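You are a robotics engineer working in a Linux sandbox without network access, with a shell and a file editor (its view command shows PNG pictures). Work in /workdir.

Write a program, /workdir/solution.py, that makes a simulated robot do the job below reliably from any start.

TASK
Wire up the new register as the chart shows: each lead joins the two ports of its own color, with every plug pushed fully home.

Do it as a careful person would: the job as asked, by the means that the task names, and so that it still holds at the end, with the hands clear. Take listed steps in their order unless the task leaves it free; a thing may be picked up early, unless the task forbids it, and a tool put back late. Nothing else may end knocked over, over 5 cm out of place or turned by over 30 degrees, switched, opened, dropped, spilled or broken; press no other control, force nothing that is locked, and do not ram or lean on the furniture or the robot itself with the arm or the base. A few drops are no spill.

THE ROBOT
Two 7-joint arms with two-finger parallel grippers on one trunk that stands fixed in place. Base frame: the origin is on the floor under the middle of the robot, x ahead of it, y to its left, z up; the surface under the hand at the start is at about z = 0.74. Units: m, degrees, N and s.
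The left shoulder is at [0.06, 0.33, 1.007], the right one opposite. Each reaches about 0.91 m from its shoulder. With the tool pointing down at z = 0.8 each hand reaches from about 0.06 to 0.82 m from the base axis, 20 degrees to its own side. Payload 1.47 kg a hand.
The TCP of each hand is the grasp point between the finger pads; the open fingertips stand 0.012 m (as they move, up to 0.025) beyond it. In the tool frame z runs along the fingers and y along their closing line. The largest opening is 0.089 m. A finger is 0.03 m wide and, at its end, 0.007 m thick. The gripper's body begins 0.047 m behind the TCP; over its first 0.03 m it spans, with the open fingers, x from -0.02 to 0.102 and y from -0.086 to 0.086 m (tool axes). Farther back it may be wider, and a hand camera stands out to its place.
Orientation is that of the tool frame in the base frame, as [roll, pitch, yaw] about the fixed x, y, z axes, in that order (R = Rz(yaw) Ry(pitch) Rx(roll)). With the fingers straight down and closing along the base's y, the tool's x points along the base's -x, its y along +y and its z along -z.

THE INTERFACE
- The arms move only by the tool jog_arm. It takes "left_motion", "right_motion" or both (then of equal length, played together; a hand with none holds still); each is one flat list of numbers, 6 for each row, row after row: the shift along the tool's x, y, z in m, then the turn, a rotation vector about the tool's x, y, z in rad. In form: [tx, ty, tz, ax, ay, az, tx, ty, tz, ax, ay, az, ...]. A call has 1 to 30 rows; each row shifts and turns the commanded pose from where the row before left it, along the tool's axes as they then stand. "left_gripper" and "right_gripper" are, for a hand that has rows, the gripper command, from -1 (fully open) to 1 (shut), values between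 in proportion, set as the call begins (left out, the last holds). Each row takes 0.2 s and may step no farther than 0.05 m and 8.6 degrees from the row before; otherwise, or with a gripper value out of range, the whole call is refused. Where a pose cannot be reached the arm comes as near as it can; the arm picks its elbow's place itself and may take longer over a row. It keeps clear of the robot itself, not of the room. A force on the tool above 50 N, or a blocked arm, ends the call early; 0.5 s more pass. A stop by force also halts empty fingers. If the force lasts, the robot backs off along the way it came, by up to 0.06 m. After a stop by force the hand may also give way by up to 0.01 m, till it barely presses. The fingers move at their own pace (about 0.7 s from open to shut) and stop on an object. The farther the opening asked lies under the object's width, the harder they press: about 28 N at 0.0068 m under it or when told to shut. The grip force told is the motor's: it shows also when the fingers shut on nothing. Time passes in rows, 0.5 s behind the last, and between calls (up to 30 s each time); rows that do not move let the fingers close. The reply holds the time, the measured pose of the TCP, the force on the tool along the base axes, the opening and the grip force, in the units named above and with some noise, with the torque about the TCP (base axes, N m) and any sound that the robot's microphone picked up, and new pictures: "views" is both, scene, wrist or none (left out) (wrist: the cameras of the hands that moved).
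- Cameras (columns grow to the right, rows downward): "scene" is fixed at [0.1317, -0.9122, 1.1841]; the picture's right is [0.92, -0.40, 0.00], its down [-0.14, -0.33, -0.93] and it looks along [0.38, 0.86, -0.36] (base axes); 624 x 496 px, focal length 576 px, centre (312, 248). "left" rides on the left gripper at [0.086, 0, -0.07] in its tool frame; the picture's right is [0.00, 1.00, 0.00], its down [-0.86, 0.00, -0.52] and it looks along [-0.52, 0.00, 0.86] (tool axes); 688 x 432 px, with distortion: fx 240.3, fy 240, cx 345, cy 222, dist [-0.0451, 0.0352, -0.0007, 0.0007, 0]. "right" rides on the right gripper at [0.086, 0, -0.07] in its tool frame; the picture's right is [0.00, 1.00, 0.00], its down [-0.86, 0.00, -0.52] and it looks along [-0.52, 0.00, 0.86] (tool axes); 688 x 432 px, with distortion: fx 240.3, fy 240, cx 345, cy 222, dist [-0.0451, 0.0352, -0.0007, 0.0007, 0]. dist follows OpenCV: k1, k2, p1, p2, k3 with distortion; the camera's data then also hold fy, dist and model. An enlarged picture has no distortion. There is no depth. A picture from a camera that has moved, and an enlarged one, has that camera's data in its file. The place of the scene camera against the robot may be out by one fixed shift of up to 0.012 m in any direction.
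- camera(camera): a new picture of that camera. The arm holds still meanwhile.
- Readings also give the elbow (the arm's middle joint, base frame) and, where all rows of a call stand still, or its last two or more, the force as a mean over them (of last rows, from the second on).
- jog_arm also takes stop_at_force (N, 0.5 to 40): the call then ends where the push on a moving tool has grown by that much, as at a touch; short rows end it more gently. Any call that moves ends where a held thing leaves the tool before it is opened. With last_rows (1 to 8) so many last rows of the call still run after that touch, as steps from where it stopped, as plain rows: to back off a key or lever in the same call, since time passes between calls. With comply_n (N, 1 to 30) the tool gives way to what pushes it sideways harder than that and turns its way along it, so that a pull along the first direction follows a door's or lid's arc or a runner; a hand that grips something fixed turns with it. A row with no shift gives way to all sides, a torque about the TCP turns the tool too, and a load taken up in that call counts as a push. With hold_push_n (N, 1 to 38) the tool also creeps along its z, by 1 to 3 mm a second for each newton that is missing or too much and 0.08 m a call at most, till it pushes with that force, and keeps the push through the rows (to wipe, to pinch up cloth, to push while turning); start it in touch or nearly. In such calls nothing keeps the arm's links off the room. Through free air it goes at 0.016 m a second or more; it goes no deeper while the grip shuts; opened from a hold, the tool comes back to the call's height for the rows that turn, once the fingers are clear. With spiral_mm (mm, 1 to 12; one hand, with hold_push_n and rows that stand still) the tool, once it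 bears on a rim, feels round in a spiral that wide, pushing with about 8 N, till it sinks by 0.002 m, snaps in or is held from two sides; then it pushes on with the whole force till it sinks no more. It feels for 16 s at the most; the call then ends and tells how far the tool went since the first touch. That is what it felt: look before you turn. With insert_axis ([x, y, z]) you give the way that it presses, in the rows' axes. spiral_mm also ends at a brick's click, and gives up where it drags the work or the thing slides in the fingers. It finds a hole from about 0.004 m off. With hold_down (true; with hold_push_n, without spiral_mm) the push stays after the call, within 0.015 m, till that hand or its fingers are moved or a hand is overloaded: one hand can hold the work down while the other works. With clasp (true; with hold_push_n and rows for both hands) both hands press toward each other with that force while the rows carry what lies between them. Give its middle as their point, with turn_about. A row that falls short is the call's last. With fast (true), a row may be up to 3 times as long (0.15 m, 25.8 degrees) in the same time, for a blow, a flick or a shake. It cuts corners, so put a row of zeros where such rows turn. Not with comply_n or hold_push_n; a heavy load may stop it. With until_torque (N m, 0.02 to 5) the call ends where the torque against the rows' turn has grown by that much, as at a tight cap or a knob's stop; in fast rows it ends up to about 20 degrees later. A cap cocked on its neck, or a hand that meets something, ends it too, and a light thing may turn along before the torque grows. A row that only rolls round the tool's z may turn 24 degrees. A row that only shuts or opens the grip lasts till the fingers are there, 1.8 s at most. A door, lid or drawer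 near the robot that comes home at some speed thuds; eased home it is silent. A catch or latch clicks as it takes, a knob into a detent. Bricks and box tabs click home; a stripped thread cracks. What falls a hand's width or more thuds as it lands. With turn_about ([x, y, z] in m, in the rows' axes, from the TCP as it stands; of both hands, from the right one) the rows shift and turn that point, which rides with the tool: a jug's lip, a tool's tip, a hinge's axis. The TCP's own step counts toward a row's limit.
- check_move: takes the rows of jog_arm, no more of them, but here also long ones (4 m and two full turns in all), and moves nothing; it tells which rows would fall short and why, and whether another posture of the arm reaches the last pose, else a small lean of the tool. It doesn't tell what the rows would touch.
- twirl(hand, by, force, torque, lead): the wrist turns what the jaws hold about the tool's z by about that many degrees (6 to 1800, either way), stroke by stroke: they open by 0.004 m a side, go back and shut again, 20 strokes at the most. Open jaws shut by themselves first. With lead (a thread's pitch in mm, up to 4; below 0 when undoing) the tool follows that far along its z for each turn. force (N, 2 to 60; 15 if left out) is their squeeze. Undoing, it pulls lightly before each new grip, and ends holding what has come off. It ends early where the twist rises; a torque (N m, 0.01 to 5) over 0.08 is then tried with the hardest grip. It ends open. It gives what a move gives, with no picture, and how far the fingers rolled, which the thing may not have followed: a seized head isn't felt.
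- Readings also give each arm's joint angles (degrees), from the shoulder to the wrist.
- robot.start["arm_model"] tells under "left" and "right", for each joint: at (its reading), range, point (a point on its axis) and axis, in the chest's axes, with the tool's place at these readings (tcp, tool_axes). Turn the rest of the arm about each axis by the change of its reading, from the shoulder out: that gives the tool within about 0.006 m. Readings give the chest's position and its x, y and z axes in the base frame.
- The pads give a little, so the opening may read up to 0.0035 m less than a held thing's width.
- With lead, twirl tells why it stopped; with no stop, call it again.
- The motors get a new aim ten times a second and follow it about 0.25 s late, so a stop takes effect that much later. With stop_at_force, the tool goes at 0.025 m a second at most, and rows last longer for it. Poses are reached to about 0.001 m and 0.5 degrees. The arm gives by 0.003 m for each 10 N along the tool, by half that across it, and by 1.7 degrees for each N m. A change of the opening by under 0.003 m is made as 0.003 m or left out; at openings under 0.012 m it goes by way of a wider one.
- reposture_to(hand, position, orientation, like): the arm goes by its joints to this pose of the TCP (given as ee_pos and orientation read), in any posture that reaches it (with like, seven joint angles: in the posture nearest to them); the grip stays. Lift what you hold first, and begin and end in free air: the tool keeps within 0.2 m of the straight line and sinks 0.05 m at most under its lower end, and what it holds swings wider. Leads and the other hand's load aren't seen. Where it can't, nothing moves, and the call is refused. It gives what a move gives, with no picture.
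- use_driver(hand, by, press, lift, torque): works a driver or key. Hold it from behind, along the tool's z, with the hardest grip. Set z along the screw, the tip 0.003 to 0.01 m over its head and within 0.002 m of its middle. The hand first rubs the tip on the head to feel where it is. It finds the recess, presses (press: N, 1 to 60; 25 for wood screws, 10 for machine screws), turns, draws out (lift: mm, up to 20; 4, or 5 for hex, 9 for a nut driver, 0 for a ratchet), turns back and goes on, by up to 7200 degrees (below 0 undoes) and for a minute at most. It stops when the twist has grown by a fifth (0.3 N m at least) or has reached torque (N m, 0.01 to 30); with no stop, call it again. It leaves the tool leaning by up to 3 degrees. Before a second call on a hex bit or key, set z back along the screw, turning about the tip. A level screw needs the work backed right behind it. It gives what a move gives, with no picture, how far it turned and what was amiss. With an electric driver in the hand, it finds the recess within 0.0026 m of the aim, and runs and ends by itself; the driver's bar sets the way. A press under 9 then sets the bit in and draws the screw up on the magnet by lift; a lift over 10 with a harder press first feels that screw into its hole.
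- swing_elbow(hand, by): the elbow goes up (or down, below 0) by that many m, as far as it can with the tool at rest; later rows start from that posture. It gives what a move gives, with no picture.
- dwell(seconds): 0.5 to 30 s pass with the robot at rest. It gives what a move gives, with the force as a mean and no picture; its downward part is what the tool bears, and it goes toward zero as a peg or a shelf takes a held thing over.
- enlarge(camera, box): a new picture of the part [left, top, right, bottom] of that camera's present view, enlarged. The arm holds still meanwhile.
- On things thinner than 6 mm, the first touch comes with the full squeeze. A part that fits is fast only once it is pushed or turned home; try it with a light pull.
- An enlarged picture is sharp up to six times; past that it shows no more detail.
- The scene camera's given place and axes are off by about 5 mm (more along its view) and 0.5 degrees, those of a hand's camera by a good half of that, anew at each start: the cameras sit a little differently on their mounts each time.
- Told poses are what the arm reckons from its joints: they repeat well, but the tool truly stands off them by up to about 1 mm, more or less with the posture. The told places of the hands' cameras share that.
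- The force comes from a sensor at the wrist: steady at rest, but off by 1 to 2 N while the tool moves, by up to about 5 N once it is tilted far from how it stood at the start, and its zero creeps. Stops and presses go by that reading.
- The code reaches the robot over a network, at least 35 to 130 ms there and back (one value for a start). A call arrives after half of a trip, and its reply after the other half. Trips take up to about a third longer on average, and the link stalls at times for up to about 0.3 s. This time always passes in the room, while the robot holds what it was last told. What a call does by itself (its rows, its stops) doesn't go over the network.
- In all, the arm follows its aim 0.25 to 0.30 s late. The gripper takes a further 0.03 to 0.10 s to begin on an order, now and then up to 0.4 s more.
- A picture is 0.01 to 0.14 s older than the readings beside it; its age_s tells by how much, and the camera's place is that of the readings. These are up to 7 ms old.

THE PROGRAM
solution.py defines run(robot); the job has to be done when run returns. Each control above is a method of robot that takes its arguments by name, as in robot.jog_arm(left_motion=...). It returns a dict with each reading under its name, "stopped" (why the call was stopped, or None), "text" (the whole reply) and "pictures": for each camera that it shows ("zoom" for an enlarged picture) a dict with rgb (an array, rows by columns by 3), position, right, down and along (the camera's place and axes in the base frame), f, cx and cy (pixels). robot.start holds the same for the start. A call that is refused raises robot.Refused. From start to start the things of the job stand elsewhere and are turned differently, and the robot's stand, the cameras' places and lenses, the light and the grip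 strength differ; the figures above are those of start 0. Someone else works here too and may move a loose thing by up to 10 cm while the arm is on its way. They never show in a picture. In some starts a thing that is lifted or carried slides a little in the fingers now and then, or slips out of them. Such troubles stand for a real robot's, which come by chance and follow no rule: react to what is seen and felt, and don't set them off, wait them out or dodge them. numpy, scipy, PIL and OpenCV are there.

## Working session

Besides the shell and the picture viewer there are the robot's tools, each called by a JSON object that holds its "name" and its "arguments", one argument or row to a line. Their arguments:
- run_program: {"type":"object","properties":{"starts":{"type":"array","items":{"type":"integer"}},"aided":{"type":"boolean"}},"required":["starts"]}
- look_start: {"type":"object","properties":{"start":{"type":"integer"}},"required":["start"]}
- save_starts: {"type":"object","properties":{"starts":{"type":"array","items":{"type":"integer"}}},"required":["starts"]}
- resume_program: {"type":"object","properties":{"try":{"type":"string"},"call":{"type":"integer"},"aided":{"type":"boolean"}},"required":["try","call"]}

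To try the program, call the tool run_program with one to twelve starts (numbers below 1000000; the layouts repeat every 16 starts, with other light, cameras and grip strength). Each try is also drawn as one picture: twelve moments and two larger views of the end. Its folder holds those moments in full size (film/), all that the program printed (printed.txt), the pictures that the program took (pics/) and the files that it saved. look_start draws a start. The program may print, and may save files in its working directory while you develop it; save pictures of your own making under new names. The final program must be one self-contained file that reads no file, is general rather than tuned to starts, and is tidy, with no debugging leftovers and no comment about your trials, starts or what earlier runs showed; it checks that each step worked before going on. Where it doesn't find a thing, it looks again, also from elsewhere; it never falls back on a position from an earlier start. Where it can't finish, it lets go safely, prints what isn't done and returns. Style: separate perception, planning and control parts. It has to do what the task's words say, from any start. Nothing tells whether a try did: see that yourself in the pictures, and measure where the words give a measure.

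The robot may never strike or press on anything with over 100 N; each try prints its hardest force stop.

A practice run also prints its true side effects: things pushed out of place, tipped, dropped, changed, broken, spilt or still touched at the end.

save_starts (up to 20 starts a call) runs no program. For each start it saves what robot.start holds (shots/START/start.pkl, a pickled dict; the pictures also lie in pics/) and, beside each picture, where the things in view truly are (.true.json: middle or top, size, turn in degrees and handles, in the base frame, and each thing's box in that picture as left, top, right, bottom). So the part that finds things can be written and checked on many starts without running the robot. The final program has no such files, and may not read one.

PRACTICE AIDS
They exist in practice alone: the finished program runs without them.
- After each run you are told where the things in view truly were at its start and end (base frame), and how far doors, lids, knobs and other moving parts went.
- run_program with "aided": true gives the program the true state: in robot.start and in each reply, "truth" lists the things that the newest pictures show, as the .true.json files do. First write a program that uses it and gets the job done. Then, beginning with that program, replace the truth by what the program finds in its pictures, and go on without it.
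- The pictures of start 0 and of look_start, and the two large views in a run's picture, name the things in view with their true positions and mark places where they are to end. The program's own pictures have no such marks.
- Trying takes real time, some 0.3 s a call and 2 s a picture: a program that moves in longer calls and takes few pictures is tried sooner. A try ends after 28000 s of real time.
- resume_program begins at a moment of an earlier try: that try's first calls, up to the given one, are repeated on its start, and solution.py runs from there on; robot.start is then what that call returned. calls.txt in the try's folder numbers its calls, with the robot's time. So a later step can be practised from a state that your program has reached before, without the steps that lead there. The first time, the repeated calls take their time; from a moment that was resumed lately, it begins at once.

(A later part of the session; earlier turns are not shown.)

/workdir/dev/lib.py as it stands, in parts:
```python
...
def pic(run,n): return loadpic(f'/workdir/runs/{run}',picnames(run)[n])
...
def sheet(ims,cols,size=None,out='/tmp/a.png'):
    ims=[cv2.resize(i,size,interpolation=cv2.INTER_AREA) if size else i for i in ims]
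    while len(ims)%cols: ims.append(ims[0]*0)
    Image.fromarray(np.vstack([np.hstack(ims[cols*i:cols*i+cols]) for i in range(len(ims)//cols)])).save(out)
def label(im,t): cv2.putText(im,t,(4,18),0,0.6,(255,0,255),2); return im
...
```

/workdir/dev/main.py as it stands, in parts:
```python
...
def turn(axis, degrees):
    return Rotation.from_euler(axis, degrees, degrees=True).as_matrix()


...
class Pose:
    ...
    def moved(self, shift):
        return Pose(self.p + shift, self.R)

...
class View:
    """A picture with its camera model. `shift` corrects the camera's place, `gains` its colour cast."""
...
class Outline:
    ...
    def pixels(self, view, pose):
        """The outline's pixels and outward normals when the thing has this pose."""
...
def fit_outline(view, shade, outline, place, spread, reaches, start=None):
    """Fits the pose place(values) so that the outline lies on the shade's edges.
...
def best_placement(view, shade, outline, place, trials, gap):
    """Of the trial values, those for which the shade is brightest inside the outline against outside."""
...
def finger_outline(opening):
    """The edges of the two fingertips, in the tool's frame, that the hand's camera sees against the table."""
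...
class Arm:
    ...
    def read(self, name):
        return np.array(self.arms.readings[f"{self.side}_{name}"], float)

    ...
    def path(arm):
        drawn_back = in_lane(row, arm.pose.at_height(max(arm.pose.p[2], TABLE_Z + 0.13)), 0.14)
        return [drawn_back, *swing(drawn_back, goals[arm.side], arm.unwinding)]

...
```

```bash
cd /workdir; cat src/00_head.py src/10_camera.py; cat dev/lib.py
```

```text
"""Wires up the register: each lead is plugged into the two ports of its own colour.

The hand cameras are first calibrated on the robot's own fingertips and the row of ports is
surveyed. Then, plug by plug: look at the table, choose a plug, a port and a hand, pick the plug
up from above, line it up with the port in one enlarged picture and push it in till it snaps.
A plug that is covered, out of reach or badly turned is first moved to a better place.

Frames: a plug's x runs toward its tip, from the middle of its body; a port's x runs into the
device, from the middle of the hole; z is up in both. Units are m, degrees and N.
"""

import functools
import heapq
import itertools
from collections import Counter
from dataclasses import dataclass, field, replace

import cv2
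import numpy as np
from scipy import ndimage
from scipy.spatial.transform import Rotation

# ----------------------------------------------------------------------------
# The things of the job and the hand
# ----------------------------------------------------------------------------


@dataclass(frozen=True)
class Shape:
    """A kind of plug: its body's section, its metal tip's length and the rim of its port."""
    width: float
    height: float
    tip: float
    rim: tuple
    is_round: bool = False


FLAT = Shape(0.018, 0.011, 0.009, (0.0146, 0.0071))
SQUARE = Shape(0.017, 0.014, 0.013, (0.0142, 0.0104))
BARREL = Shape(0.013, 0.013, 0.0095, (0.0066, 0.0066), is_round=True)
SHAPES = {"red": FLAT, "green": FLAT, "blue": FLAT, "orange": SQUARE, "yellow": SQUARE, "white": BARREL}
HUES = {"red": (-20, 12), "orange": (12, 35), "yellow": (35, 70), "green": (95, 175), "blue": (195, 255)}

HALF_BODY = 0.016           # half the length of a plug's body
BODY_ROUNDING = 0.002
COLLAR = 0.010              # the strain relief behind the body
CABLE = 0.004               # diameter
LEAD_LENGTH = 0.47
LEG_LENGTH = 0.24           # of a folded lead, from its bend to its plugs
PATCH = (0.034, 0.026)      # the coloured field round a port

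TABLE_Z = 0.74
PORT_Z = TABLE_Z + 0.0357
TABLE_DEPTH = 0.31          # from the devices' fronts to the table's edge
TABLE_HALF_LENGTH = 0.65
DEVICE_STEPS = ((0.0, 0.106), (0.032, 0.17), (0.12, 0.35))  # how far back the devices get how high

SIDES = ("left", "right")
OUTWARD = {"left": 1, "right": -1}
FULL_OPENING = 0.089
FINGER_END = 0.025          # beyond the TCP, with the fingers nearly shut
FINGER_HALF_WIDTH = 0.015
FINGER_THICKNESS = 0.008
SHOULDERS = {side: np.array([0.06, 0.33 * OUTWARD[side], 1.007]) for side in SIDES}
CAMERA_PLACE = np.array([0.086, 0.0, -0.07])
X, Y, Z = np.eye(3)

# ----------------------------------------------------------------------------
# Geometry
# ----------------------------------------------------------------------------


def unit(vector):
    return np.asarray(vector, float) / np.linalg.norm(vector)


def turn(axis, degrees):
    return Rotation.from_euler(axis, degrees, degrees=True).as_matrix()


def wrap(degrees):
    return (degrees + 180) % 360 - 180


def azimuth(vector):
    return np.degrees(np.arctan2(vector[..., 1], vector[..., 0]))


def ramp(values, low, high):
    return np.clip((values - low) / (high - low), 0, 1)


def grid(xs, ys, z=0.0):
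    """The points of a grid, shaped (len(xs), len(ys), 3)."""
    x, y = np.meshgrid(xs, ys, indexing="ij")
    return np.stack([x, y, np.full(x.shape, float(z))], -1)


@dataclass
class Pose:
    p: np.ndarray
    R: np.ndarray = field(default_factory=lambda: np.eye(3))

    def apply(self, points):
        return np.asarray(points, float) @ self.R.T + self.p

    def local(self, points):
        return (np.asarray(points, float) - self.p) @ self.R

    def __matmul__(self, other):
        return Pose(self.apply(other.p), self.R @ other.R)

    def inverse(self):
        return Pose(-self.p @ self.R, self.R.T)

    def moved(self, shift):
        return Pose(self.p + shift, self.R)

    def ahead(self, distance):
        return self.moved(distance * self.R[:, 0])

    def at_height(self, z):
        return self.moved((z - self.p[2]) * Z)

    def turn_to(self, other):
        """The rotation vector, in this pose's axes, that leads to the other's orientation."""
        return Rotation.from_matrix(self.R.T @ other.R).as_rotvec()

    def gap_to(self, other):
        """Distance and angle to another pose."""
        return np.linalg.norm(other.p - self.p), np.degrees(np.linalg.norm(self.turn_to(other)))

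    def turned(self, degrees, pivot=None):
        """This pose, turned about the vertical through itself or through a pivot."""
        R = turn("z", degrees)
        return Pose(self.p if pivot is None else pivot + R @ (self.p - pivot), R @ self.R)

    def toward(self, other, share):
        """The pose this share of the way to another."""
        return Pose(self.p + share * (other.p - self.p), self.R @ Rotation.from_rotvec(share * self.turn_to(other)).as_matrix())

    @property
    def yaw(self):
        return azimuth(self.R[:, 0])


def subdivide(path, step, angle):
    """The path with poses put in between, none farther from the last than this step and angle."""
    poses = [path[0]]
    for start, end in zip(path, path[1:]):
        distance, degrees = start.gap_to(end)
        count = int(max(1, np.ceil(distance / step), np.ceil(degrees / angle)))
        poses += [start.toward(end, number / count) for number in range(1, count + 1)]
    return poses


@dataclass(eq=False)
class Port:
    colour: str
    pose: Pose
    filled: bool = False

    @property
    def seat(self):
        """The pose of a plug that is fully home."""
        return self.pose.ahead(-HALF_BODY)


@dataclass(eq=False)
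class Plug:
    """A plug that lies on the table. `cable` follows its cable from the collar on, as far as it shows.

    Of a hidden plug only the cable shows, and its pose is a guess.
    """
    colour: str
    pose: Pose
    on_side: bool = False
    table: "TableMap" = None
    cable: np.ndarray = None
    is_hidden: bool = False

    @property
    def section(self):
        """Width and height as it lies."""
        shape = SHAPES[self.colour]
        return (shape.height, shape.width) if self.on_side else (shape.width, shape.height)


class Setback(Exception):
    """A step did not work; the plug is laid down and the table is looked at anew."""


class LiesOnItsSide(Setback):
    """The plug has to be rolled over before it can go into its port."""
# ----------------------------------------------------------------------------
# Perception: cameras and outline fitting
# ----------------------------------------------------------------------------

class View:
    """A picture with its camera model. `shift` corrects the camera's place, `gains` its colour cast."""

    def __init__(self, picture, shift=np.zeros(3), gains=np.ones(3)):
        self.rgb = (np.asarray(picture["rgb"], np.float32) * np.float32(gains)).astype(np.float32)
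        self.axes = np.array([picture["right"], picture["down"], picture["along"]], float)
        self.origin = np.asarray(picture["position"], float) + shift @ self.axes
        self.focal = np.array([picture["f"], picture.get("fy", picture["f"])])
        self.centre = np.array([picture["cx"], picture["cy"]])
        self.dist = np.asarray(picture.get("dist", np.zeros(5)), float)

    def depth(self, points):
        return (points - self.origin) @ self.axes[2]

    def project(self, points):
        local = (points - self.origin) @ self.axes.T
        depth = np.maximum(local[..., 2], 1e-3)
        x, y = np.clip(local[..., 0] / depth, -3, 3), np.clip(local[..., 1] / depth, -3, 3)
        k1, k2, p1, p2, k3 = self.dist
        r2 = x * x + y * y
        radial = 1 + r2 * (k1 + r2 * (k2 + r2 * k3))
        u = x * radial + 2 * p1 * x * y + p2 * (r2 + 2 * x * x)
        v = y * radial + p1 * (r2 + 2 * y * y) + 2 * p2 * x * y
        return np.stack([u, v], -1) * self.focal + self.centre

    def on_plane(self, pixels, point, normal):
        """Where the rays through these pixels meet a plane."""
        matrix = np.array([[self.focal[0], 0, self.centre[0]], [0, self.focal[1], self.centre[1]], [0, 0, 1]])
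        flat = cv2.undistortPoints(np.asarray(pixels, float).reshape(-1, 1, 2), matrix, self.dist).reshape(-1, 2)
        rays = np.c_[flat, np.ones(len(flat))] @ self.axes
        return self.origin + rays * ((point - self.origin) @ normal / (rays @ normal))[:, None]

    def shows(self, pixels, margin=1):
        rows, columns = self.rgb.shape[:2]
        return np.all((pixels >= margin) & (pixels <= np.array([columns, rows]) - 1 - margin), axis=-1)


def sample(image, pixels):
    """Bilinear values of an image at pixels of shape (a, b, 2)."""
    pixels = pixels.astype(np.float32)
    return cv2.remap(image, pixels[..., 0], pixels[..., 1], cv2.INTER_LINEAR, borderMode=cv2.BORDER_REPLICATE)


class Outline:
    """Points on the edges of a thing, in its own frame, each with a direction and a point on its bright side."""

    def __init__(self, edges, radius=0.0, spacing=0.001):
        points, tangents, insides, numbers = [], [], [], []
        for number, (start, end, inside) in enumerate(edges):
            start, end = np.asarray(start, float), np.asarray(end, float)
            count = max(3, int(np.linalg.norm(end - start) / spacing))
            for share in (np.arange(count) + 0.5) / count:
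                points.append(start + share * (end - start))
                tangents.append(unit(end - start))
                insides.append(inside)
                numbers.append(number)
        self.points, self.tangents = np.array(points), np.array(tangents)
        self.insides, self.numbers, self.radius = np.array(insides, float), np.array(numbers), radius

    def part(self, keep):
        """Drops all but these points."""
        self.points, self.tangents, self.insides = self.points[keep], self.tangents[keep], self.insides[keep]
        self.numbers = np.unique(self.numbers[keep], return_inverse=True)[1]
        return self

    def pixels(self, view, pose):
        """The outline's pixels and outward normals when the thing has this pose."""
        points = pose.apply(self.points)
        pixels = view.project(points)
        along = view.project(points + 1e-4 * self.tangents @ pose.R.T) - pixels
        normals = along[:, ::-1] * [1, -1] / (np.linalg.norm(along, axis=1, keepdims=True) + 1e-12)
        normals *= np.sign(((pixels - view.project(pose.apply(self.insides))) * normals).sum(1))[:, None]
        if self.radius:
            rays = points - view.origin
            outward = np.cross(rays, self.tangents @ pose.R.T)
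            outward /= np.linalg.norm(outward, axis=1, keepdims=True)
            step = view.project(points + self.radius * outward) - pixels
            pixels = pixels + normals * np.abs((step * normals).sum(1))[:, None]
        return pixels, normals


def edge_offsets(shade, pixels, normals, reach):
    """How far along each normal the shade drops most, and how steeply."""
    steps = np.arange(-reach - 2, reach + 2.01, 0.5)
    profiles = sample(shade, pixels[:, None] + steps[None, :, None] * normals[:, None])
    drop = -ndimage.gaussian_filter1d(profiles, 1.6, order=1, axis=1, mode="nearest")
    best = np.argmax((drop * np.exp(-0.5 * (steps / (1.5 * reach)) ** 2))[:, 4:-4], axis=1) + 4
    rows = np.arange(len(best))
    before, peak, after = drop[rows, best - 1], drop[rows, best], drop[rows, best + 1]
    bend = np.minimum(before - 2 * peak + after, -1e-9)
    return steps[best] + 0.5 * np.clip(0.5 * (before - after) / bend, -1, 1), np.maximum(peak, 0)


def fit_outline(view, shade, outline, place, spread, reaches, start=None):
    """Fits the pose place(values) so that the outline lies on the shade's edges.

    `spread` says how far each value is expected from zero. Returns the values and, for each
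    edge, the share of its points that ended on an edge of the picture.
    """
    spread = np.asarray(spread, float)
    values = np.zeros(len(spread)) if start is None else np.asarray(start, float)
    for reach in reaches:
        pixels, normals = outline.pixels(view, place(values))
        offsets, strength = edge_offsets(shade, pixels, normals, reach)
        targets = pixels + offsets[:, None] * normals
        weight = np.minimum(strength / (np.percentile(strength, 60) + 1e-9), 1) * view.shows(targets, 2)
        scale = max(0.6, 0.25 * reach)

        def misses(trial):
            return ((outline.pixels(view, place(trial))[0] - targets) * normals).sum(1)

        for _ in range(6):
            miss = misses(values)
            slope = np.stack([(misses(values + 0.01 * step) - miss) * 100 for step in np.diag(spread)], 1)
            trust = weight / (1 + (miss / scale) ** 2) / scale ** 2
            normal = slope.T @ (slope * trust[:, None]) + np.eye(len(spread))
            values = values - spread * np.linalg.solve(normal, slope.T @ (trust * miss) + values / spread)
    found = (np.abs(misses(values)) < 1.5) & (weight > 0.25)
    return values, np.bincount(outline.numbers, found) / np.bincount(outline.numbers)


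def best_placement(view, shade, outline, place, trials, gap):
    """Of the trial values, those for which the shade is brightest inside the outline against outside."""
    def contrast(values):
        pixels, normals = outline.pixels(view, place(values))
        pairs = sample(shade, np.stack([pixels - gap * normals, pixels + gap * normals], 1))
        return np.sum(pairs[:, 0] - pairs[:, 1])

    return max(trials, key=contrast)
import glob, pickle, json, time, sys, types
_src=''.join(open(f).read() for f in sorted(glob.glob('/workdir/src/*.py')))
open('/workdir/dev/main.py','w').write(_src)
sys.path.insert(0,'/workdir/dev')
from main import *
import main
from PIL import Image
def toolpose(st,side): return Pose(np.array(st[side+'_ee_pos']),Rotation.from_euler('xyz',st[side+'_orientation'],degrees=True).as_matrix())
def loadpic(run,name):
    p=json.load(open(f'{run}/pics/{name}.json'))
    p={k:(np.array(v) if isinstance(v,list) else v) for k,v in p.items()}
    p['rgb']=np.array(Image.open(f'{run}/pics/{name}.png').convert('RGB'))
    return p
def mapimage(tables):
    ims=[]
    for t in tables:
        cells=grid(*[np.arange(n)*t.CELL for n in t.seen.shape])
        P=t.frame.apply(cells); ims.append((sample(t.view.rgb,t.view.project(P)),np.linalg.norm(P-t.view.origin,axis=2)+10*~t.view.shows(t.view.project(P)),t.masks['white']))
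    k=np.argmin([i[1] for i in ims],0)
    im=np.choose(k[...,None],[i[0] for i in ims]); w=np.choose(k,[i[2] for i in ims])
    im=np.clip(im*130/np.median(im),0,255); im[w>0.5]=(255,255,255)
    return np.ascontiguousarray(im.astype('u1'))
def drawplugs(im,t,plugs):
    for p in plugs:
        c=lambda P:(t.frame.local(P)[...,1::-1]/t.CELL).round().astype(np.int32)
        w=p.section[0]/2
        cv2.polylines(im,[c(p.pose.apply([[-.016,-w,0],[.016,-w,0],[.028,0,0],[.016,w,0],[-.016,w,0]]))],True,(0,255,255) if p.on_side else (255,0,255),1)
        if p.cable is not None:
            for q in c(p.cable): cv2.circle(im,tuple(q),1,(0,0,0),-1)
    return im
import re, os
def picnames(run):
    """my call number -> picture name"""
    ns=[int(m.group(1)) for m in re.finditer(r'#(\d+) (camera|enlarge)',open(f'/workdir/runs/{run}/log.txt').read())]
    fs=sorted((os.path.basename(f)[:-4] for f in glob.glob(f'/workdir/runs/{run}/pics/*.png') if not os.path.basename(f).startswith('000')),key=lambda n:int(n.split('_')[0]))
    return dict(zip(ns,fs))
def pic(run,n): return loadpic(f'/workdir/runs/{run}',picnames(run)[n])
def dump(run): return pickle.load(open(f'/workdir/runs/{run}/dump.pkl','rb'))
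def sheet(ims,cols,size=None,out='/tmp/a.png'):
    ims=[cv2.resize(i,size,interpolation=cv2.INTER_AREA) if size else i for i in ims]
    while len(ims)%cols: ims.append(ims[0]*0)
    Image.fromarray(np.vstack([np.hstack(ims[cols*i:cols*i+cols]) for i in range(len(ims)//cols)])).save(out)
def label(im,t): cv2.putText(im,t,(4,18),0,0.6,(255,0,255),2); return im
def overviews(run,scale=0.6):
    D=dump(run); S=[d for k,n,d in D if k=='survey'][0]; row=Pose(*S['row']); ports=[Port(c,Pose(p,R)) for c,p,R in S['ports']]
    ims=[]
    for k,n,d in D:
        if k=='loose_plugs':
            T=[TableMap(View(pic(run,n-1+i),*S['cal'][c]),row,ports) for i,c in enumerate(SIDES)]
            pl=[Plug(c,Pose(p,R),o,cable=cb) for c,p,R,o,cb in d['plugs']]
            im=np.ascontiguousarray(drawplugs(mapimage(T),T[0],pl)[::-1,::-1])
            ims.append(label(cv2.resize(im,None,fx=scale,fy=scale,interpolation=cv2.INTER_AREA),f'{run} #{n}'))
    return ims
def scene(run,n):
    D=dump(run); S=[d for k,m,d in D if k=='survey'][0]; row=Pose(*S['row']); ports=[Port(c,Pose(p,R)) for c,p,R in S['ports']]
    d=[d for k,m,d in D if k=='loose_plugs' and m==n][0]
    for p,f in zip(ports,d['filled']): p.filled=f
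    return row,ports,map_table([View(pic(run,n-1+i),*S['cal'][c]) for i,c in enumerate(SIDES)],row,ports)
def rounds(run): return [m for k,m,d in dump(run) if k=='loose_plugs']
def pl(p): return f"{p.colour}{(p.pose.p[:2]*1000).round().astype(int).tolist()}h{p.pose.yaw:.0f}{'SIDE'*p.on_side}{'HIDDEN'*p.is_hidden}"
def jb(j): return 'None' if j is None else f"{j.side} {pl(j.plug)} {'CABLE' if j.grip.is_on_cable else 'body'}{(j.grip.spot.p[:2]*1000).round()} t{j.grip.tilt:.0f}{' rev'*j.grip.is_reversed} c{j.grip.cost:.2f} -> {type(j).__name__} {(j.target.p[:2]*1000).round()}h{j.target.yaw:.0f} turns {j.reaching_turn:.0f} {j.carrying_turn:.0f} cost {j.cost:.2f}"
```

```bash
cd /workdir; cat src/50_control.py
```

```text
# ----------------------------------------------------------------------------
# Control: the arms
# ----------------------------------------------------------------------------

def rows_along(path):
    return [np.r_[start.local(end.p), start.turn_to(end)] for start, end in zip(path, path[1:])]


def motions(rows):
    """The arguments for these rows of each hand, filled up to one length."""
    count = max(map(len, rows.values()))
    return {f"{side}_motion": np.vstack([*own, np.zeros((count - len(own), 6))]).ravel().tolist()
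            for side, own in rows.items()}


class Arms:
    """Both arms, with the latest readings."""

    def __init__(self, robot):
        self.robot, self.readings = robot, robot.start
        self.arm = {side: Arm(self, side) for side in SIDES}

    def jog(self, rows, opening=None, **options):
        """Plays rows, given by side. Returns whether they all ran."""
        grippers = {f"{side}_gripper": max(1 - 2 * gap / FULL_OPENING, -1) for side, gap in (opening or {}).items()}
        for first in range(0, max(map(len, rows.values())), 30):
            part = {side: own[first:first + 30] for side, own in rows.items()}
            self.readings = self.robot.jog_arm(**motions(part), **grippers, **options)
            if self.readings["stopped"]:
                return False
        return True

    def follow(self, paths, opening=None, pace=1.0, **options):
        rows = {side: rows_along(subdivide([self.arm[side].pose, *path], 0.046 * pace, 8.2 * pace))
                for side, path in paths.items()}
        return self.jog(rows, opening, **options)

    def can_follow(self, paths):
        rows = {side: rows_along([self.arm[side].pose, *path]) for side, path in paths.items()}
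        try:
            return "fall short" not in self.robot.check_move(**motions(rows))["text"]
        except self.robot.Refused:
            return False


class Arm:
    """One arm, with its gripper and its camera."""

    def __init__(self, arms, side):
        self.arms, self.side = arms, side
        self.lens, self.lens_pose = View(arms.readings["pictures"][side]), self.pose
        self.shift, self.gains = np.zeros(3), np.ones(3)
        self.wrist_sense = np.sign(arms.readings["arm_model"][side]["axis"][-1][2])
        self.easy_posture = None

    def read(self, name):
        return np.array(self.arms.readings[f"{self.side}_{name}"], float)

    @property
    def pose(self):
        return Pose(self.read("ee_pos"), turn("xyz", self.read("orientation")))

    @property
    def force(self):
        return self.read("wrist_force")

    @property
    def width(self):
        return float(self.read("gripper_width"))

    @property
    def heard_snap(self):
        return "snap" in self.arms.readings.get("heard", "")

    @property
    def unwinding(self):
        """The turn about the vertical that brings the wrist to the middle of its range."""
        return -self.wrist_sense * self.read("joint angles")[-1]

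    def follow(self, path, opening=None, **options):
        return self.arms.follow({self.side: path}, None if opening is None else {self.side: opening}, **options)

    def feel_along(self, path, force):
        """Follows a path till a force of this size stops the hand and stays. Returns whether it got to the end."""
        rest, width = self.force, self.width
        poses = subdivide([self.pose, *path], 0.045, 8)[1:]
        for _ in range(4):
            if self.follow(poses, stop_at_force=force):
                return True
            gaps = [np.dot(self.pose.gap_to(pose), (1, 0.002)) for pose in poses]
            if np.linalg.norm(self.force - rest) > 0.5 * force or self.width < width - 0.002 or gaps[-1] < 0.0025:
                break
            poses = poses[min(np.argmin(gaps) + 1, len(poses) - 1):]
        return False

    def nudge(self, shift, rotation=np.zeros(3), **options):
        """Moves the arm's aim by one small step, given in the base's axes."""
        R = self.pose.R
        return self.arms.jog({self.side: [np.r_[shift @ R, rotation @ R]]}, **options)

    def set_opening(self, opening):
        self.arms.jog({self.side: [np.zeros(6)] * 2}, {self.side: opening})

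    def view(self, picture):
        return View(picture, self.shift, self.gains)

    def picture(self):
        return self.arms.robot.camera(camera=self.side)["pictures"][self.side]

    def enlarged(self, points):
        """An enlarged picture that takes in these points."""
        pixels = self.lens.project(self.lens_pose.apply(self.pose.local(points.reshape(-1, 3))))
        pixels = np.clip(pixels, 0, self.lens.rgb.shape[1::-1])
        box = np.r_[np.floor(pixels.min(0)), np.ceil(pixels.max(0))].astype(int).tolist()
        return self.arms.robot.enlarge(camera=self.side, box=box)["pictures"]["zoom"]


# ----------------------------------------------------------------------------
# Control: looking
# ----------------------------------------------------------------------------

WIDE_OPEN = {side: FULL_OPENING for side in SIDES}
OVERVIEWS = ((0.0, 0.0), (-0.05, -0.10), (0.02, 0.12), (-0.09, 0.04))  # shifts of the cameras: ahead and outward


def calibrate(arms):
    """Finds each camera's colour cast and true place from its open fingers, seen against the table."""
    pending = set(SIDES)
    for x, y in ((0.30, 0.22), (0.24, 0.12), (0.36, 0.32), (0.28, 0.40)):
        arms.follow({side: [camera_pose((x, y * OUTWARD[side], TABLE_Z + 0.34), 0, -12)] for side in SIDES}, WIDE_OPEN)
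        for arm in [arms.arm[side] for side in SIDES if side in pending]:
            picture = arm.enlarged(arm.pose.apply([(0.045, 0.07, 0.03), (-0.025, -0.06, 0.0), (0.045, -0.07, 0.03),
                                                   (-0.025, 0.06, 0.0)]))
            shift = camera_shift(picture, arm.pose, arm.width)
            if shift is not None:
                arm.shift, arm.gains = shift, colour_gains(picture)
                pending.remove(arm.side)
        if not pending:
            return


def survey(arms):
    """Looks at the devices' fronts from more and more places till all ports are found. Returns them and their row."""
    views, found = [], None
    for x, left, right in ((0.30, 0.22, -0.32), (0.36, 0.05, -0.48), (0.36, 0.36, -0.14), (0.26, 0.14, -0.24)):
        places = {"left": (x, left, TABLE_Z + 0.31), "right": (x, right, TABLE_Z + 0.31)}
        arms.follow({side: [camera_pose(place, 0, 20)] for side, place in places.items()})
        views += [arm.view(arm.picture()) for arm in arms.arm.values()]
        found = find_ports(views)
        if found and len(found[0]) == 2 * len(SHAPES):
            break
    return found


def look_over_table(arms, row, ports, shift):
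    """Brings both hands to their overviews, in their usual postures, and maps the table."""
    def path(arm):
        drawn_back = in_lane(row, arm.pose.at_height(max(arm.pose.p[2], TABLE_Z + 0.13)), 0.14)
        return [drawn_back, *swing(drawn_back, goals[arm.side], arm.unwinding)]

    goals = {side: overview_pose(row, side, shift) for side in SIDES}
    if not arms.follow({side: path(arm) for side, arm in arms.arm.items()}, WIDE_OPEN):
        for arm in arms.arm.values():
            get_clear(arm, row)
        arms.follow({side: path(arm) for side, arm in arms.arm.items()}, WIDE_OPEN)
    for side, arm in arms.arm.items():
        joints = arm.read("joint angles")
        distance, degrees = arm.pose.gap_to(goals[side])
        if arm.easy_posture is None:
            arm.easy_posture = joints
        if distance > 0.02 or degrees > 8 or np.abs(joints - arm.easy_posture).max() > 30:
            orientation = Rotation.from_matrix(goals[side].R).as_euler("xyz", degrees=True)
            try:
                arms.readings = arms.robot.reposture_to(hand=side, position=goals[side].p.tolist(),
                                                        orientation=orientation.tolist(), like=arm.easy_posture.tolist())
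            except arms.robot.Refused:
                arm.follow([goals[side]])
    return map_table([arm.view(arm.picture()) for arm in arms.arm.values()], row, ports)


def take_stock(arms, row, ports, overview):
    """Maps the table. A port whose plug shows neither in this overview nor in the next counts as empty again."""
    tables = look_over_table(arms, row, ports, OVERVIEWS[overview])
    doubtful = [port for port in ports if port.filled and not holds_plug(tables, port)]
    if not doubtful:
        return tables
    tables = look_over_table(arms, row, ports, OVERVIEWS[(overview + 1) % len(OVERVIEWS)])
    for port in doubtful:
        port.filled = holds_plug(tables, port)
    return look_over_table(arms, row, ports, OVERVIEWS[overview])


def look_at_grip(arm, row, ports, job):
    """The job, with its plug and its grip as the hand that hovers over them sees them."""
    plug, grip = job.plug, job.grip
    table = TableMap(arm.view(arm.enlarged(grip.spot.apply(grid((-0.055, 0.055), (-0.05, 0.05))))), row, ports)
    if grip.is_on_cable:
        shift = piece_shift(table, plug.colour, grip.piece)
        if shift is not None:
            return replace(job, plug=replace(plug, table=table), start=job.start.moved(shift),
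                           grip=replace(grip, spot=grip.spot.moved(shift), piece=grip.piece + shift))
    else:
        for seen in sorted(find_plugs([table], plug.colour, 2), key=lambda seen: seen.pose.gap_to(plug.pose)):
            if np.all(np.less(seen.pose.gap_to(plug.pose), (0.02, 25))):
                return replace(job, plug=replace(seen, on_side=plug.on_side), start=seen.pose,
                               grip=replace(grip, spot=body_grip(seen).spot))
    raise Setback("it is no longer where it lay")


def home_in(arm, row, ports, job):
    """Looks and shifts till the hand is right over the grip, and checks that the fingers have room."""
    for _ in range(3):
        aim, job = job.grip.spot, look_at_grip(arm, row, ports, job)
        grip = job.grip
        if not is_clear(row, grip.tool.moved(-0.003 * row.R[:, 0]), grip.opening):
            break
        if abs(aim.local(grip.spot.p)[1]) > 0.007:
            arm.follow([grip.tool.moved(HOVER * Z)])
            continue
        in_the_way = obstruction(job.plug, grip)
        if in_the_way > 2 + 1.5 * grip.cost:
            break
        if in_the_way > 0.25 and not grip.is_on_cable:
            grip.rise, grip.spare = max(grip.rise, CABLE + 0.0005), 0.005 if isinstance(job, Insertion) else grip.spare
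        return job
    raise Setback("there is no room for the fingers")


def look_at_port(arm, port, held):
    """Measures the port and the plug that is held before it. Returns the plug's pose in the tool's frame, or None."""
    expected = arm.pose @ held
    area = np.vstack([expected.apply(body_corners((0.024, 0.02), -0.005)), port.pose.apply([(0, 0, 0.02)])])
    view = arm.view(arm.enlarged(area))
    plug = measure_held_plug(view, port.colour, expected)
    port.pose = measure_port(view, port, SHAPES[port.colour].width) or port.pose
    return plug and arm.pose.inverse() @ plug


# ----------------------------------------------------------------------------
# Control: picking up, laying down and plugging in
# ----------------------------------------------------------------------------

TOUCH = 4.0             # ends a descent
SNAG = 6.0              # ends a carry
RIM_PUSH = 15.0         # a plug that has not begun to slide in by then stands on the rim
HARDEST_PUSH = 40.0
AIMS = 0.001 * np.array([(0, 1.2), (0, 3), (0, -1.5), (1.3, 1.2), (-1.3, 1.2), (0, -4)])  # across and up
GIVE = np.array([0.0004, 0.00025, 0.00025])  # of the arm, in m per N: along a push and across it


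def other_side(side):
    return SIDES[1 - SIDES.index(side)]


def hover(arms, row, job):
    """Brings the hand over the grip, while the other hand makes way."""
    arm, idle = arms.arm[job.side], other_side(job.side)
    path = job.approach_path(row, arm.pose)
    arms.follow({job.side: path, idle: [parking_pose(idle)]}, {job.side: job.grip.opening})
    if arm.pose.gap_to(path[-1])[0] > 0.01:
        raise Setback("the hand did not get over it")


def take_hold(arm, job):
    """Comes down, shuts the fingers and checks by their width what they hold. Returns its pose in the tool's frame."""
    grip, shape = job.grip, SHAPES[job.plug.colour]
    arm.follow([grip.tool.moved(0.035 * Z)], grip.opening)
    if not arm.feel_along([grip.tool], TOUCH) and not grip.is_on_cable:
        arm.nudge(0.0005 * Z)
    if arm.pose.p[2] - replace(grip, rise=0).tool.p[2] > (0.002 if grip.is_on_cable else max(grip.rise, CABLE) + 0.002):
        raise Setback("a finger came down on something")
    arm.set_opening(0)
    is_exact = isinstance(job, Insertion)
    if is_exact and not shape.is_round and abs(arm.width - shape.height) < 0.001:
        raise LiesOnItsSide("the plug lies on its side")
    if grip.is_on_cable:
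        is_held = 0.001 < arm.width < CABLE + 0.002
    else:
        is_held = abs(arm.width - shape.width) < 0.0006 if is_exact else arm.width > shape.height - 0.002
    if not is_held:
        raise Setback("the fingers did not get a clean hold")
    return Pose((arm.pose.inverse() @ job.start).p * (1, 0, 1), job.held.R) if is_exact else job.held


def carry(arm, row, job, held):
    width, start, end = arm.width, arm.pose, job.end_pose(held)
    if arm.feel_along(job.lifting_path(start), SNAG):
        arm.feel_along(job.carrying_path(row, arm.pose, end), SNAG)
    if arm.width < width - 0.002:
        raise Setback("it slipped out of the fingers")
    if arm.pose.gap_to(end)[0] > 0.01:
        raise Setback("it was held back on the way")


def lay_down(arm, row):
    """Lowers what the hand holds to the table, well before the devices."""
    arm.feel_along([in_lane(row, arm.pose, 0.11)], SNAG)
    arm.feel_along([resting_on_table(arm.pose, arm.width + SPARE_OPENING, 0.005)], TOUCH)


def let_go(arm):
    """Opens the fingers, a little for a plug and more for a cable, and draws them straight off."""
    arm.set_opening(max(arm.width + SPARE_OPENING, 0.028 * (arm.width < 2 * CABLE)))
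    arm.feel_along([arm.pose.moved(-0.035 * arm.pose.R[:, 2])], 2 * SNAG)


def get_clear(arm, row):
    """Rises till no cable can hang on a finger unfelt. One that does is given slack and stripped off on the table."""
    for _ in range(4):
        low, rest = in_lane(row, arm.pose), arm.force
        if arm.feel_along([low, low.at_height(TABLE_Z + 0.28)], TOUCH):
            return
        pull = unit((arm.force - rest) * (1, 1, 0) + 1e-6 * row.R[:, 0])
        low = resting_on_table(in_lane(row, low.moved(0.04 * pull)), arm.width, 0.002)
        arm.feel_along([low], 2 * SNAG)
        arm.set_opening(0.05 if arm.width < 0.04 else 0.015)


def tip_in_port(arm, port, held):
    """Where the held plug's tip is, in the port's frame, and the turn that would line the plug up."""
    plug = arm.pose @ held
    tip = port.pose.local(plug.ahead(HALF_BODY + SHAPES[port.colour].tip).p)
    return tip, plug.R @ plug.turn_to(port.pose)


def line_up(arm, port, held):
    """Brings the tip to just before the hole in ever shorter steps, each of which takes out the last one's miss."""
    for gap in (0.007, 0.003):
        arm.follow([port.seat.ahead(-SHAPES[port.colour].tip - gap) @ held.inverse()], stop_at_force=TOUCH)


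def push_home(arm, port, held):
    """Pushes step by step, giving way sideways. Returns whether the plug snapped in."""
    rest, touched = arm.force, None
    for _ in range(45):
        tip, rotation = tip_in_port(arm, port, held)
        force = (arm.force - rest) @ port.pose.R
        if touched is None and -force[0] > 2.5:
            touched = tip[0]
        if -force[0] > HARDEST_PUSH or -force[0] > RIM_PUSH and tip[0] < touched + 0.001:
            break
        if tip[0] - (touched or 0) > SHAPES[port.colour].tip + 0.005:
            break
        step = -0.7 * tip if touched is None else 0.00012 * force
        step[0] = 0.0015 if touched is None else 0.002
        arm.nudge(port.pose.R @ step, 0.5 * rotation)
        if arm.heard_snap:
            arm.nudge(0.002 * port.pose.R[:, 0])
            unload(arm, rest)
            return True
    unload(arm, rest)
    return False


def unload(arm, rest):
    """Takes the arm's aim back till the hand hardly presses."""
    for _ in range(4):
        force = arm.force - rest
        if np.linalg.norm(force) < 4:
            return
        arm.nudge(GIVE * force)


def plug_in(arm, port, held):
    """Tries one aim after the other, as long as the plug lies straight in the fingers."""
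    for across, up in AIMS:
        seen = look_at_port(arm, port, held)
        held, aim = seen or held, replace(port, pose=port.pose @ Pose(np.array([0, across, up])))
        line_up(arm, aim, held)
        if push_home(arm, aim, held):
            port.filled = True
            return
        arm.follow([port.seat.ahead(-STAND_OFF) @ held.inverse()])
        if not seen:
            break
    raise Setback("the plug did not go in")


def do_job(arms, row, ports, job):
    arm = arms.arm[job.side]
    hover(arms, row, job)
    job = home_in(arm, row, ports, job)
    try:
        held = take_hold(arm, job)
    except (Setback, arms.robot.Refused):
        let_go(arm)
        raise
    try:
        carry(arm, row, job, held)
        if isinstance(job, Insertion):
            plug_in(arm, job.port, held)
    except (Setback, arms.robot.Refused):
        if arm.width > 0.001:
            lay_down(arm, row)
        let_go(arm)
        get_clear(arm, row)
        raise
    let_go(arm)
    if job.grip.is_on_cable:
        get_clear(arm, row)


# ----------------------------------------------------------------------------
# The whole job
# ----------------------------------------------------------------------------

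MOST_ROUNDS = 45


def wire_up(arms, row, ports):
    """Plugs in lead after lead, till the pictures show a plug in every port or nothing more can be done."""
    def is_possible(job):
        idle = other_side(job.side)
        return arms.can_follow({job.side: job.whole_path(row, arms.arm[job.side].pose), idle: [parking_pose(idle)]})

    planner, fruitless = Planner(row, ports, is_possible), 0
    for _ in range(MOST_ROUNDS):
        tables = take_stock(arms, row, ports, fruitless)
        if all(port.filled for port in ports):
            return
        job = planner.choose(loose_plugs(tables, ports), tables)
        fruitless = 0 if job else fruitless + 1
        if fruitless == len(OVERVIEWS):
            return
        if job:
            try:
                do_job(arms, row, ports, job)
                planner.note(job, None)
            except (Setback, arms.robot.Refused) as setback:
                print(f"{job.plug.colour} lead: {setback}; looking again.")
                planner.note(job, setback)


def run(robot):
    arms = Arms(robot)
    calibrate(arms)
    ports, row = survey(arms) or ([], None)
    ports = [port for port in ports if mate_of(port, ports)]
    if ports:
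        wire_up(arms, row, ports)
    undone = [colour for colour in SHAPES if sum(port.filled for port in ports if port.colour == colour) < 2]
    print(f"Not done: the {', '.join(undone)} lead(s)." if undone else "All leads are plugged in.")
```

```bash
cd /workdir; cat dev/debug.py; head -c 2500 runs/027_start24/log.txt; ls runs | tr '\n' ' '
```

```text
# ======================= DEBUG WRAPPER (development only) =======================
import pickle, time, traceback
def LOG(*a):
    with open('log.txt', 'a') as f: print(*a, file=f)
def _r(v, n=1, k=1): return np.round(np.asarray(v, float) * k, n).tolist()
def _ps(p): return 'None' if p is None else f"{_r(p.p, 1, 1000)} {_r(Rotation.from_matrix(p.R).as_euler('xyz', degrees=True))}"
class _Robot:
    def __init__(s, r): s.r, s.start, s.Refused, s.n, s.clock = r, r.start, r.Refused, 0, 0
    def __getattr__(s, name):
        def call(**kw):
            t0 = time.time()
            try: out = getattr(s.r, name)(**kw)
            except s.r.Refused as e:
                LOG('   REFUSED', name, e); raise
            s.n += 1; s.clock = out.get('clock', s.clock)
            opts = {k: (round(v, 3) if isinstance(v, float) else v) for k, v in kw.items() if 'motion' not in k}
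            if name == 'check_move': LOG(f'   #{s.n} check', out['text'][:170].replace('\n', ' | '), f'{time.time()-t0:.1f}s')
            elif name in ('camera', 'enlarge'): LOG(f'   #{s.n} {name}', opts, [p['rgb'].shape for p in out['pictures'].values()])
            else:
                sides = [c for c in SIDES if c + '_motion' in kw or kw.get('hand') == c] or list(SIDES)
                rows = len(kw.get(sides[0] + '_motion', [])) // 6
                LOG(f'   #{s.n} t{s.clock} {name[:3]}{rows}', *(f"{c[0].upper()} {_r(out[c+'_ee_pos'],1,1000)} {_r(out[c+'_orientation'])} F{_r(out[c+'_wrist_force'])} w{out[c+'_gripper_width']*1000:.1f}" + (f" q{_r(out[c+'_joint angles'],0)}" if rows != 1 else '') for c in sides), opts or '', out.get('heard', ''), out['stopped'] or '')
            return out
        return call
_DUMP = []
def _trace(name, show, dump=None):
    f = globals()[name]
    def g(*a, **k):
        t0 = time.process_time()
        try: out = f(*a, **k)
        except Setback as e:
            LOG(f'{name}: SETBACK {e}'); raise
        LOG(f'{name}:', show(out, *a), f'({time.process_time()-t0:.1f}s)')
        if dump: _DUMP.append(('easy' if name == 'look_over_table' else name, _R.n, dump(out, *a))); pickle.dump(_DUMP, open('dump.pkl', 'wb'))
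        return out
    globals()[name] = g
def _pp(p): return (p.pose.p, p.pose.R)
def _pl(p): return f"{p.colour}{_r(p.pose.p[:2],0,1000)}h{p.pose.yaw:.0f}{'SIDE' if p.on_side else ''}{'HIDDEN' if p.is_hidden else ''}"
def _job(j): return 'None' if j is None else f"{j.side} {_pl(j.plug)} {'CABLE' if j.grip.is_on_cable else 'body'}{_r(j.grip.spot.p[:2],0,1000)} t{j.grip.tilt:.0f}{' rev' if j.grip.is_reversed else ''} c{j.grip.cost:.2f} -> {type(j).__name__} {_r(j.target.p[:2],0,1000)}h{j.target.yaw:.0f} turns {j.reaching_turn:.0f} {j.carrying_turn:.0f} cost {j.cost:.2f}"
_trace('camera_shift', lambda o, *a: None if o is None else _r(o, 1, 1000))
_trace('survey', lambda o, a: None if o is None else (_ps(o[1]), [(p.colour, _r(p.pose.p[:2], 1, 1000)) for p in o[0]]),
       lambda o, a: dict(row=(o[1].p, o[1].R), ports=[(p.colour, *_pp(p)) for p in o[0]], cal={c: (m.shift, m.gains) for c, m in a.arm.items()}))
_trace('loose_plugs', lambda o, t, ports: ' '.join(map(_pl, o)) + ' filled ' + ' '.join(f'{p.colour[0]}{int(p.filled)}{int(holds_plug(t, p))}' for p in ports if p.filled or holds_plug(t, p)),
       lambda o, t, ports: dict(filled=[p.filled for p in ports], plugs=[(p.colour, *_pp(p), p.on_side, p.cable) for p in o]))
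choose_job = Planner.choose; _trace('choose_job', lambda o, *a: _job(o)); Planner.choose = choose_job
_trace('look_at_grip', lambda o, arm, row, ports, j: _pl(o.plug) + f' obs {obstruction(o.plug, o.grip):.2f} moved ' + _ps(j.grip.spot.inverse() @ o.grip.spot))
_trace('take_hold', lambda o, arm, j: f'w {arm.width} z {arm.pose.p[2]} ' + _ps(o))
_trace('measure_held_plug', lambda o, v, c, e: _ps(o and e.inverse() @ o), lambda o, v, c, e: dict(colour=c, expected=(e.p, e.R), out=o and (o.p, o.R)))
_trace('measure_port', lambda o, v, p, g: _ps(o and p.pose.inverse() @ o) + ' at ' + _ps(o), lambda o, v, p, g: dict(colour=p.colour, port=_pp(p), out=o and (o.p, o.R)))
_trace('push_home', lambda o, arm, port, held, *a: f'{o} {port.colour} tip {_r(tip_in_port(arm, port, held)[0], 1, 1000)}')
_trace('look_over_table', lambda o, *a: '', lambda o, arms, *a: {c: m.easy_posture for c, m in arms.arm.items()})
_trace('do_job', lambda o, *a: 'OK')
_run = run
def run(robot):
    global _R
    _R = _Robot(robot)
    try: _run(_R)
    except Exception:
        LOG(traceback.format_exc()); print(traceback.format_exc()[-600:])
    print('clock', _R.clock, 'calls', _R.n)
   #1 t1.2 jog3 L [369.4, 220.7, 994.2] [-179.7, -11.8, 179.9] F[0.2, -0.4, -0.2] w88.7 q[47.0, -22.0, -26.0, 130.0, -4.0, 80.0, -156.0] R [369.7, -219.6, 993.3] [179.7, -11.9, -179.9] F[0.3, -0.4, 0.0] w88.7 q[80.0, -34.0, -51.0, 129.0, -19.0, 84.0, -141.0] {'left_gripper': -1.0, 'right_gripper': -1.0}  
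   #2 enlarge {'camera': 'left', 'box': [191, 182, 501, 339]} [(433, 688, 3)]
camera_shift: None (0.1s)
   #3 enlarge {'camera': 'right', 'box': [189, 183, 500, 339]} [(433, 688, 3)]
camera_shift: [1.6, -0.5, 2.8] (0.1s)
   #4 t3.0 jog3 L [309.4, 118.9, 992.8] [179.7, -12.0, -179.8] F[0.2, 0.2, -0.1] w88.7 q[53.0, -22.0, -15.0, 132.0, 2.0, 78.0, -141.0] R [308.9, -119.7, 994.0] [-179.6, -12.1, 180.0] F[-0.1, 0.0, 0.0] w88.7 q[86.0, -30.0, -43.0, 132.0, -11.0, 80.0, -128.0] {'left_gripper': -1.0, 'right_gripper': -1.0}  
   #5 enlarge {'camera': 'left', 'box': [191, 182, 501, 339]} [(433, 688, 3)]
camera_shift: None (0.1s)
   #6 t5.1 jog6 L [430.6, 320.6, 993.1] [-179.9, -12.2, 179.7] F[0.5, 0.2, 0.4] w88.7 q[41.0, -12.0, -37.0, 121.0, -6.0, 81.0, -173.0] R [430.2, -321.2, 992.6] [179.9, -12.2, 180.0] F[0.3, 0.0, 0.1] w88.7 q[80.0, -31.0, -66.0, 120.0, -24.0, 86.0, -156.0] {'left_gripper': -1.0, 'right_gripper': -1.0}  
   #7 enlarge {'camera': 'left', 'box': [191, 182, 501, 339]} [(433, 688, 3)]
camera_shift: None (0.1s)
   #8 t7.3 jog3 L [350.3, 398.4, 994.2] [180.0, -12.1, -179.9] F[0.0, -0.2, 0.1] w88.7 q[36.0, -33.0, -39.0, 134.0, -19.0, 86.0, -172.0] R [349.4, -399.4, 993.1] [179.8, -11.7, 179.9] F[0.3, -0.2, 0.0] w88.7 q[59.0, -49.0, -53.0, 132.0, -32.0, 95.0, -157.0] {'left_gripper': -1.0, 'right_gripper': -1.0}  
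   #9 enlarge {'camera': 'left', 'box': [191, 182, 501, 339]} [(433, 688, 3)]
camera_shift: None (0.1s)
   #10 t9.1 jog5 L [404.5, 220.4, 1013.2] [179.7, 19.7, -180.0] F[0.3, 0.0, 0.4] w88.7 q[40.0, -39.0, -16.0, 147.0, -23.0, 54.0, -143.0] R [404.6, -320.1, 1014.1] [-179.8, 20.1, -179.8] F[0.2, -0.1, -0.3] w88.7 q[55.0, -58.0, -39.0, 148.0, -45.0, 68.0, -141.0]   
   #11 camera {'camera': 'left'} [(432, 688, 3)]
   #12 camera {'camera': 'right'} [(432, 688, 3)]
survey: ('[597.6, -101.5, 740.0] [0.0, 0.0, 0.1]', [('yellow', [597.8, -212.2]), ('orange', [597.7, -168.4]), ('white', [596.7, 319.4]), ('yellow', [598.5, -522.4]), ('orange', [598.3, -416.9]), ('white', [597.4, 9.1]), ('green', [597.6, -124.6]), ('green', [598.0, -306.9]), ('red', [597.1, 114.9]), ('red', [597.5, -77.0]), ('blue', [596.9, 230.3]), ('blue', [597.5, -37.5])]) (1.1002_start0 003_start0 004_start0 005_start0 006_start0 007_start0 007_start1 007_start10 007_start11 007_start13 007_start3 007_start4 007_start6 008_start0 009_start0 009_start1 009_start13 009_start3 010_start0 010_start1 010_start13 010_start3 011_start0 011_start1 011_start13 011_start3 012_start0 012_start1 012_start13 012_start3 013_start13 013_start2 013_start3 013_start5 014_start10 014_start11 014_start12 014_start14 014_start15 014_start4 014_start6 014_start7 014_start8 014_start9 015_start1 015_start3 015_start4 015_start7 016_start7 017_start7 018_start15 019_start1 019_start15 019_start3 019_start4 020_start3 021_start3 022_start3 023_start1 023_start15 023_start3 023_start4 024_start3 025_start3 026_start1 026_start11 026_start12 026_start13 026_start3 026_start4 026_start8 026_start9 027_start17 027_start19 027_start20 027_start24 027_start25 027_start27 027_start28 027_start29 
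```

```bash
cd /workdir; cat > /tmp/c2.py <<'E'
import sys; sys.path.insert(0,'/workdir/dev')
from lib import *
def cases(runs):
    for run in runs:
        L=open(f'/workdir/runs/{run}/log.txt').read().split('survey:')[0].split('\n')
        tool={}
        for l in L:
            for m in re.finditer(r'([LR]) (\[[^\]]*\]) (\[[^\]]*\]) F\[[^\]]*\] w([\d.]+)',l):
                tool[m.group(1)]=(Pose(np.array(eval(m.group(2)))/1000,turn('xyz',eval(m.group(3)))),float(m.group(4))/1000)
            m=re.search(r"#(\d+) enlarge {'camera': '(\w+)'",l)
            if m: yield run,int(m.group(1)),m.group(2),pic(run,int(m.group(1))),*tool[m.group(2)[0].upper()]
if __name__=='__main__':
    runs=sorted(os.path.basename(r) for r in glob.glob('/workdir/runs/02[67]_*'))
    ims=[]
    for run,n,side,p,tool,w in cases(runs):
        view, outline = View(p), finger_outline(w)
        shade = -np.log(view.rgb.max(2) + 10)
        place=lambda s: tool.moved(-np.asarray(s) @ view.axes)
        steps = np.arange(-0.006, 0.0061, 0.0015)
        start = best_placement(view, shade, outline, place, itertools.product(steps, steps, steps[::2]), 4)
        shift, found = fit_outline(view, shade, outline, place, [0.004] * 3, (8, 5, 3, 2), start)
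        print(run,n,side,np.round(np.array(start)*1e3,1),np.round(shift*1e3,1),found.round(2))
        if found.mean()<0.7 and n<4:
            im=cv2.resize(p['rgb'],None,fx=2,fy=2,interpolation=cv2.INTER_CUBIC)
            for q in outline.pixels(view,place(shift))[0]: cv2.circle(im,tuple((q*2+0.5).round().astype(int)),1,(255,0,0),-1)
            ims.append(label(np.hstack([im[250:650,0:450],im[250:650,-450:]]),f'{run} {n}'))
    sheet(ims,2)
E
python /tmp/c2.py
```

```text
026_start1 2 left [ 4.5 -3.  -3. ] [ 4.4 -3.2 -1.7] [1. 1. 1. 1. 1. 1.]
026_start1 3 right [-1.5 -0.  -0. ] [-1.6 -0.7 -0.7] [1.   1.   1.   0.17 1.   1.  ]
026_start11 2 left [ 1.5  4.5 -3. ] [ 1.   3.3 -4.2] [1.   1.   0.98 1.   1.   0.98]
026_start11 3 right [-0.  -1.5 -3. ] [ 0.1 -1.7 -4.4] [1.   1.   0.66 1.   1.   0.78]
026_start12 2 left [ 1.5 -1.5 -0. ] [ 1.6 -1.6 -0.8] [1.  1.  1.  1.  1.  0.8]
026_start12 3 right [ 1.5 -1.5 -0. ] [ 0.8 -1.5  0. ] [1.   1.   0.59 1.   1.   0.78]
026_start13 2 left [ 1.5  3.  -0. ] [ 1.2  3.1 -0.3] [1.   1.   0.93 1.   1.   0.93]
026_start13 3 right [-0.   1.5  3. ] [-0.6  0.2  1.9] [1.   1.   0.78 1.   1.   1.  ]
026_start3 2 left [ 3. -3.  3.] [ 3.  -3.2  2.2] [1. 1. 1. 1. 1. 1.]
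026_start3 3 right [-3.  -1.5 -0. ] [-2.7 -1.7 -0.5] [1. 1. 1. 0. 1. 1.]
026_start4 2 left [1.5 4.5 3. ] [0.9 4.8 3.1] [0.   0.   0.95 0.5  0.25 0.95]
026_start4 3 right [ 3. -0. -3.] [ 2.9 -0.5 -4.4] [0. 1. 1. 1. 1. 1.]
026_start4 5 left [1.5 4.5 3. ] [0.8 1.7 1.4] [1. 1. 1. 1. 1. 1.]
026_start8 2 left [ 1.5  3.  -6. ] [ 2.1  4.3 -5. ] [0.   0.   0.83 0.83 0.   0.83]
026_start8 3 right [-1.5  1.5 -0. ] [-1.   1.5  0.5] [1. 1. 1. 1. 1. 1.]
026_start8 5 left [ 3.   1.5 -6. ] [ 2.3 -0.9 -7.9] [1. 1. 1. 1. 1. 1.]
026_start9 2 left [-3.  -1.5 -0. ] [-3.1 -1.6 -1. ] [1. 1. 1. 1. 1. 1.]
026_start9 3 right [-3.   1.5  6. ] [-3.7  1.4  6.1] [1. 1. 1. 1. 1. 1.]
027_start17 2 left [ 3. -3.  6.] [ 2.2 -3.5  5. ] [1. 1. 1. 1. 1. 1.]
027_start17 3 right [-1.5 -0.  -0. ] [-0.9 -0.8 -0.2] [1.   1.   1.   0.33 1.   1.  ]
027_start19 2 left [-1.5 -3.   3. ] [-1.4 -2.7  4.6] [1. 1. 1. 1. 1. 1.]
027_start19 3 right [-3. -0. -3.] [-3.1 -0.7 -4. ] [1. 1. 1. 1. 1. 1.]
027_start20 2 left [-0.  -1.5 -3. ] [-0.  -1.4 -3.1] [1. 1. 1. 1. 1. 1.]
027_start20 3 right [1.5 1.5 3. ] [1.8 1.9 4.2] [1. 1. 1. 1. 1. 1.]
027_start24 2 left [ 3.   1.5 -3. ] [ 3.5  0.7 -3. ] [1. 1. 1. 0. 0. 1.]
027_start24 3 right [ 1.5 -0.   3. ] [ 1.6 -0.5  2.8] [1. 1. 1. 1. 1. 1.]
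027_start24 5 left [ 3.   1.5 -3. ] [ 3.3  0.6 -2.7] [1. 1. 1. 0. 0. 1.]
027_start24 7 left [ 3.   1.5 -3. ] [ 3.5  0.5 -3. ] [1.   1.   1.   0.   0.   0.54]
027_start24 9 left [ 3.   1.5 -3. ] [ 3.3  1.  -2.8] [0. 0. 1. 1. 1. 1.]
027_start25 2 left [ 1.5 -1.5  3. ] [1.2 0.  4.6] [1. 1. 1. 1. 1. 1.]
027_start25 3 right [ 1.5 -1.5 -6. ] [ 2.1 -1.  -5.8] [1. 1. 1. 1. 1. 1.]
027_start27 2 left [-1.5 -4.5  3. ] [-1.1 -3.9  3.6] [1.   1.   0.76 1.   1.   0.54]
027_start27 3 right [-0.  -1.5 -0. ] [ 0.4 -1.6  0.2] [1.   1.   0.68 1.   1.   0.73]
027_start28 2 left [ 1.5 -3.   3. ] [ 1.7 -2.3  4. ] [1.   1.   1.   0.   0.   0.68]
027_start28 3 right [-4.5 -1.5 -0. ] [-3.7 -1.8 -0.3] [1.   1.   0.73 1.   1.   1.  ]
027_start28 5 left [ 1.5 -3.   3. ] [ 1.7 -2.5  3.9] [0. 0. 1. 1. 1. 1.]
027_start28 7 left [-1.5 -3.  -3. ] [-1.6 -3.1 -3.7] [1.   1.   1.   0.33 0.   0.22]
027_start28 9 left [ 3. -3. -0.] [ 2.7 -3.3  0.8] [0.17 0.   0.34 1.   1.   0.95]
027_start29 2 left [-3.  -1.5  3. ] [-2.8 -1.9  3.8] [1.   1.   1.   1.   1.   0.63]
027_start29 3 right [-3. -0.  3.] [-2.8  0.1  3.9] [1.   1.   0.73 1.   1.   1.  ]
```

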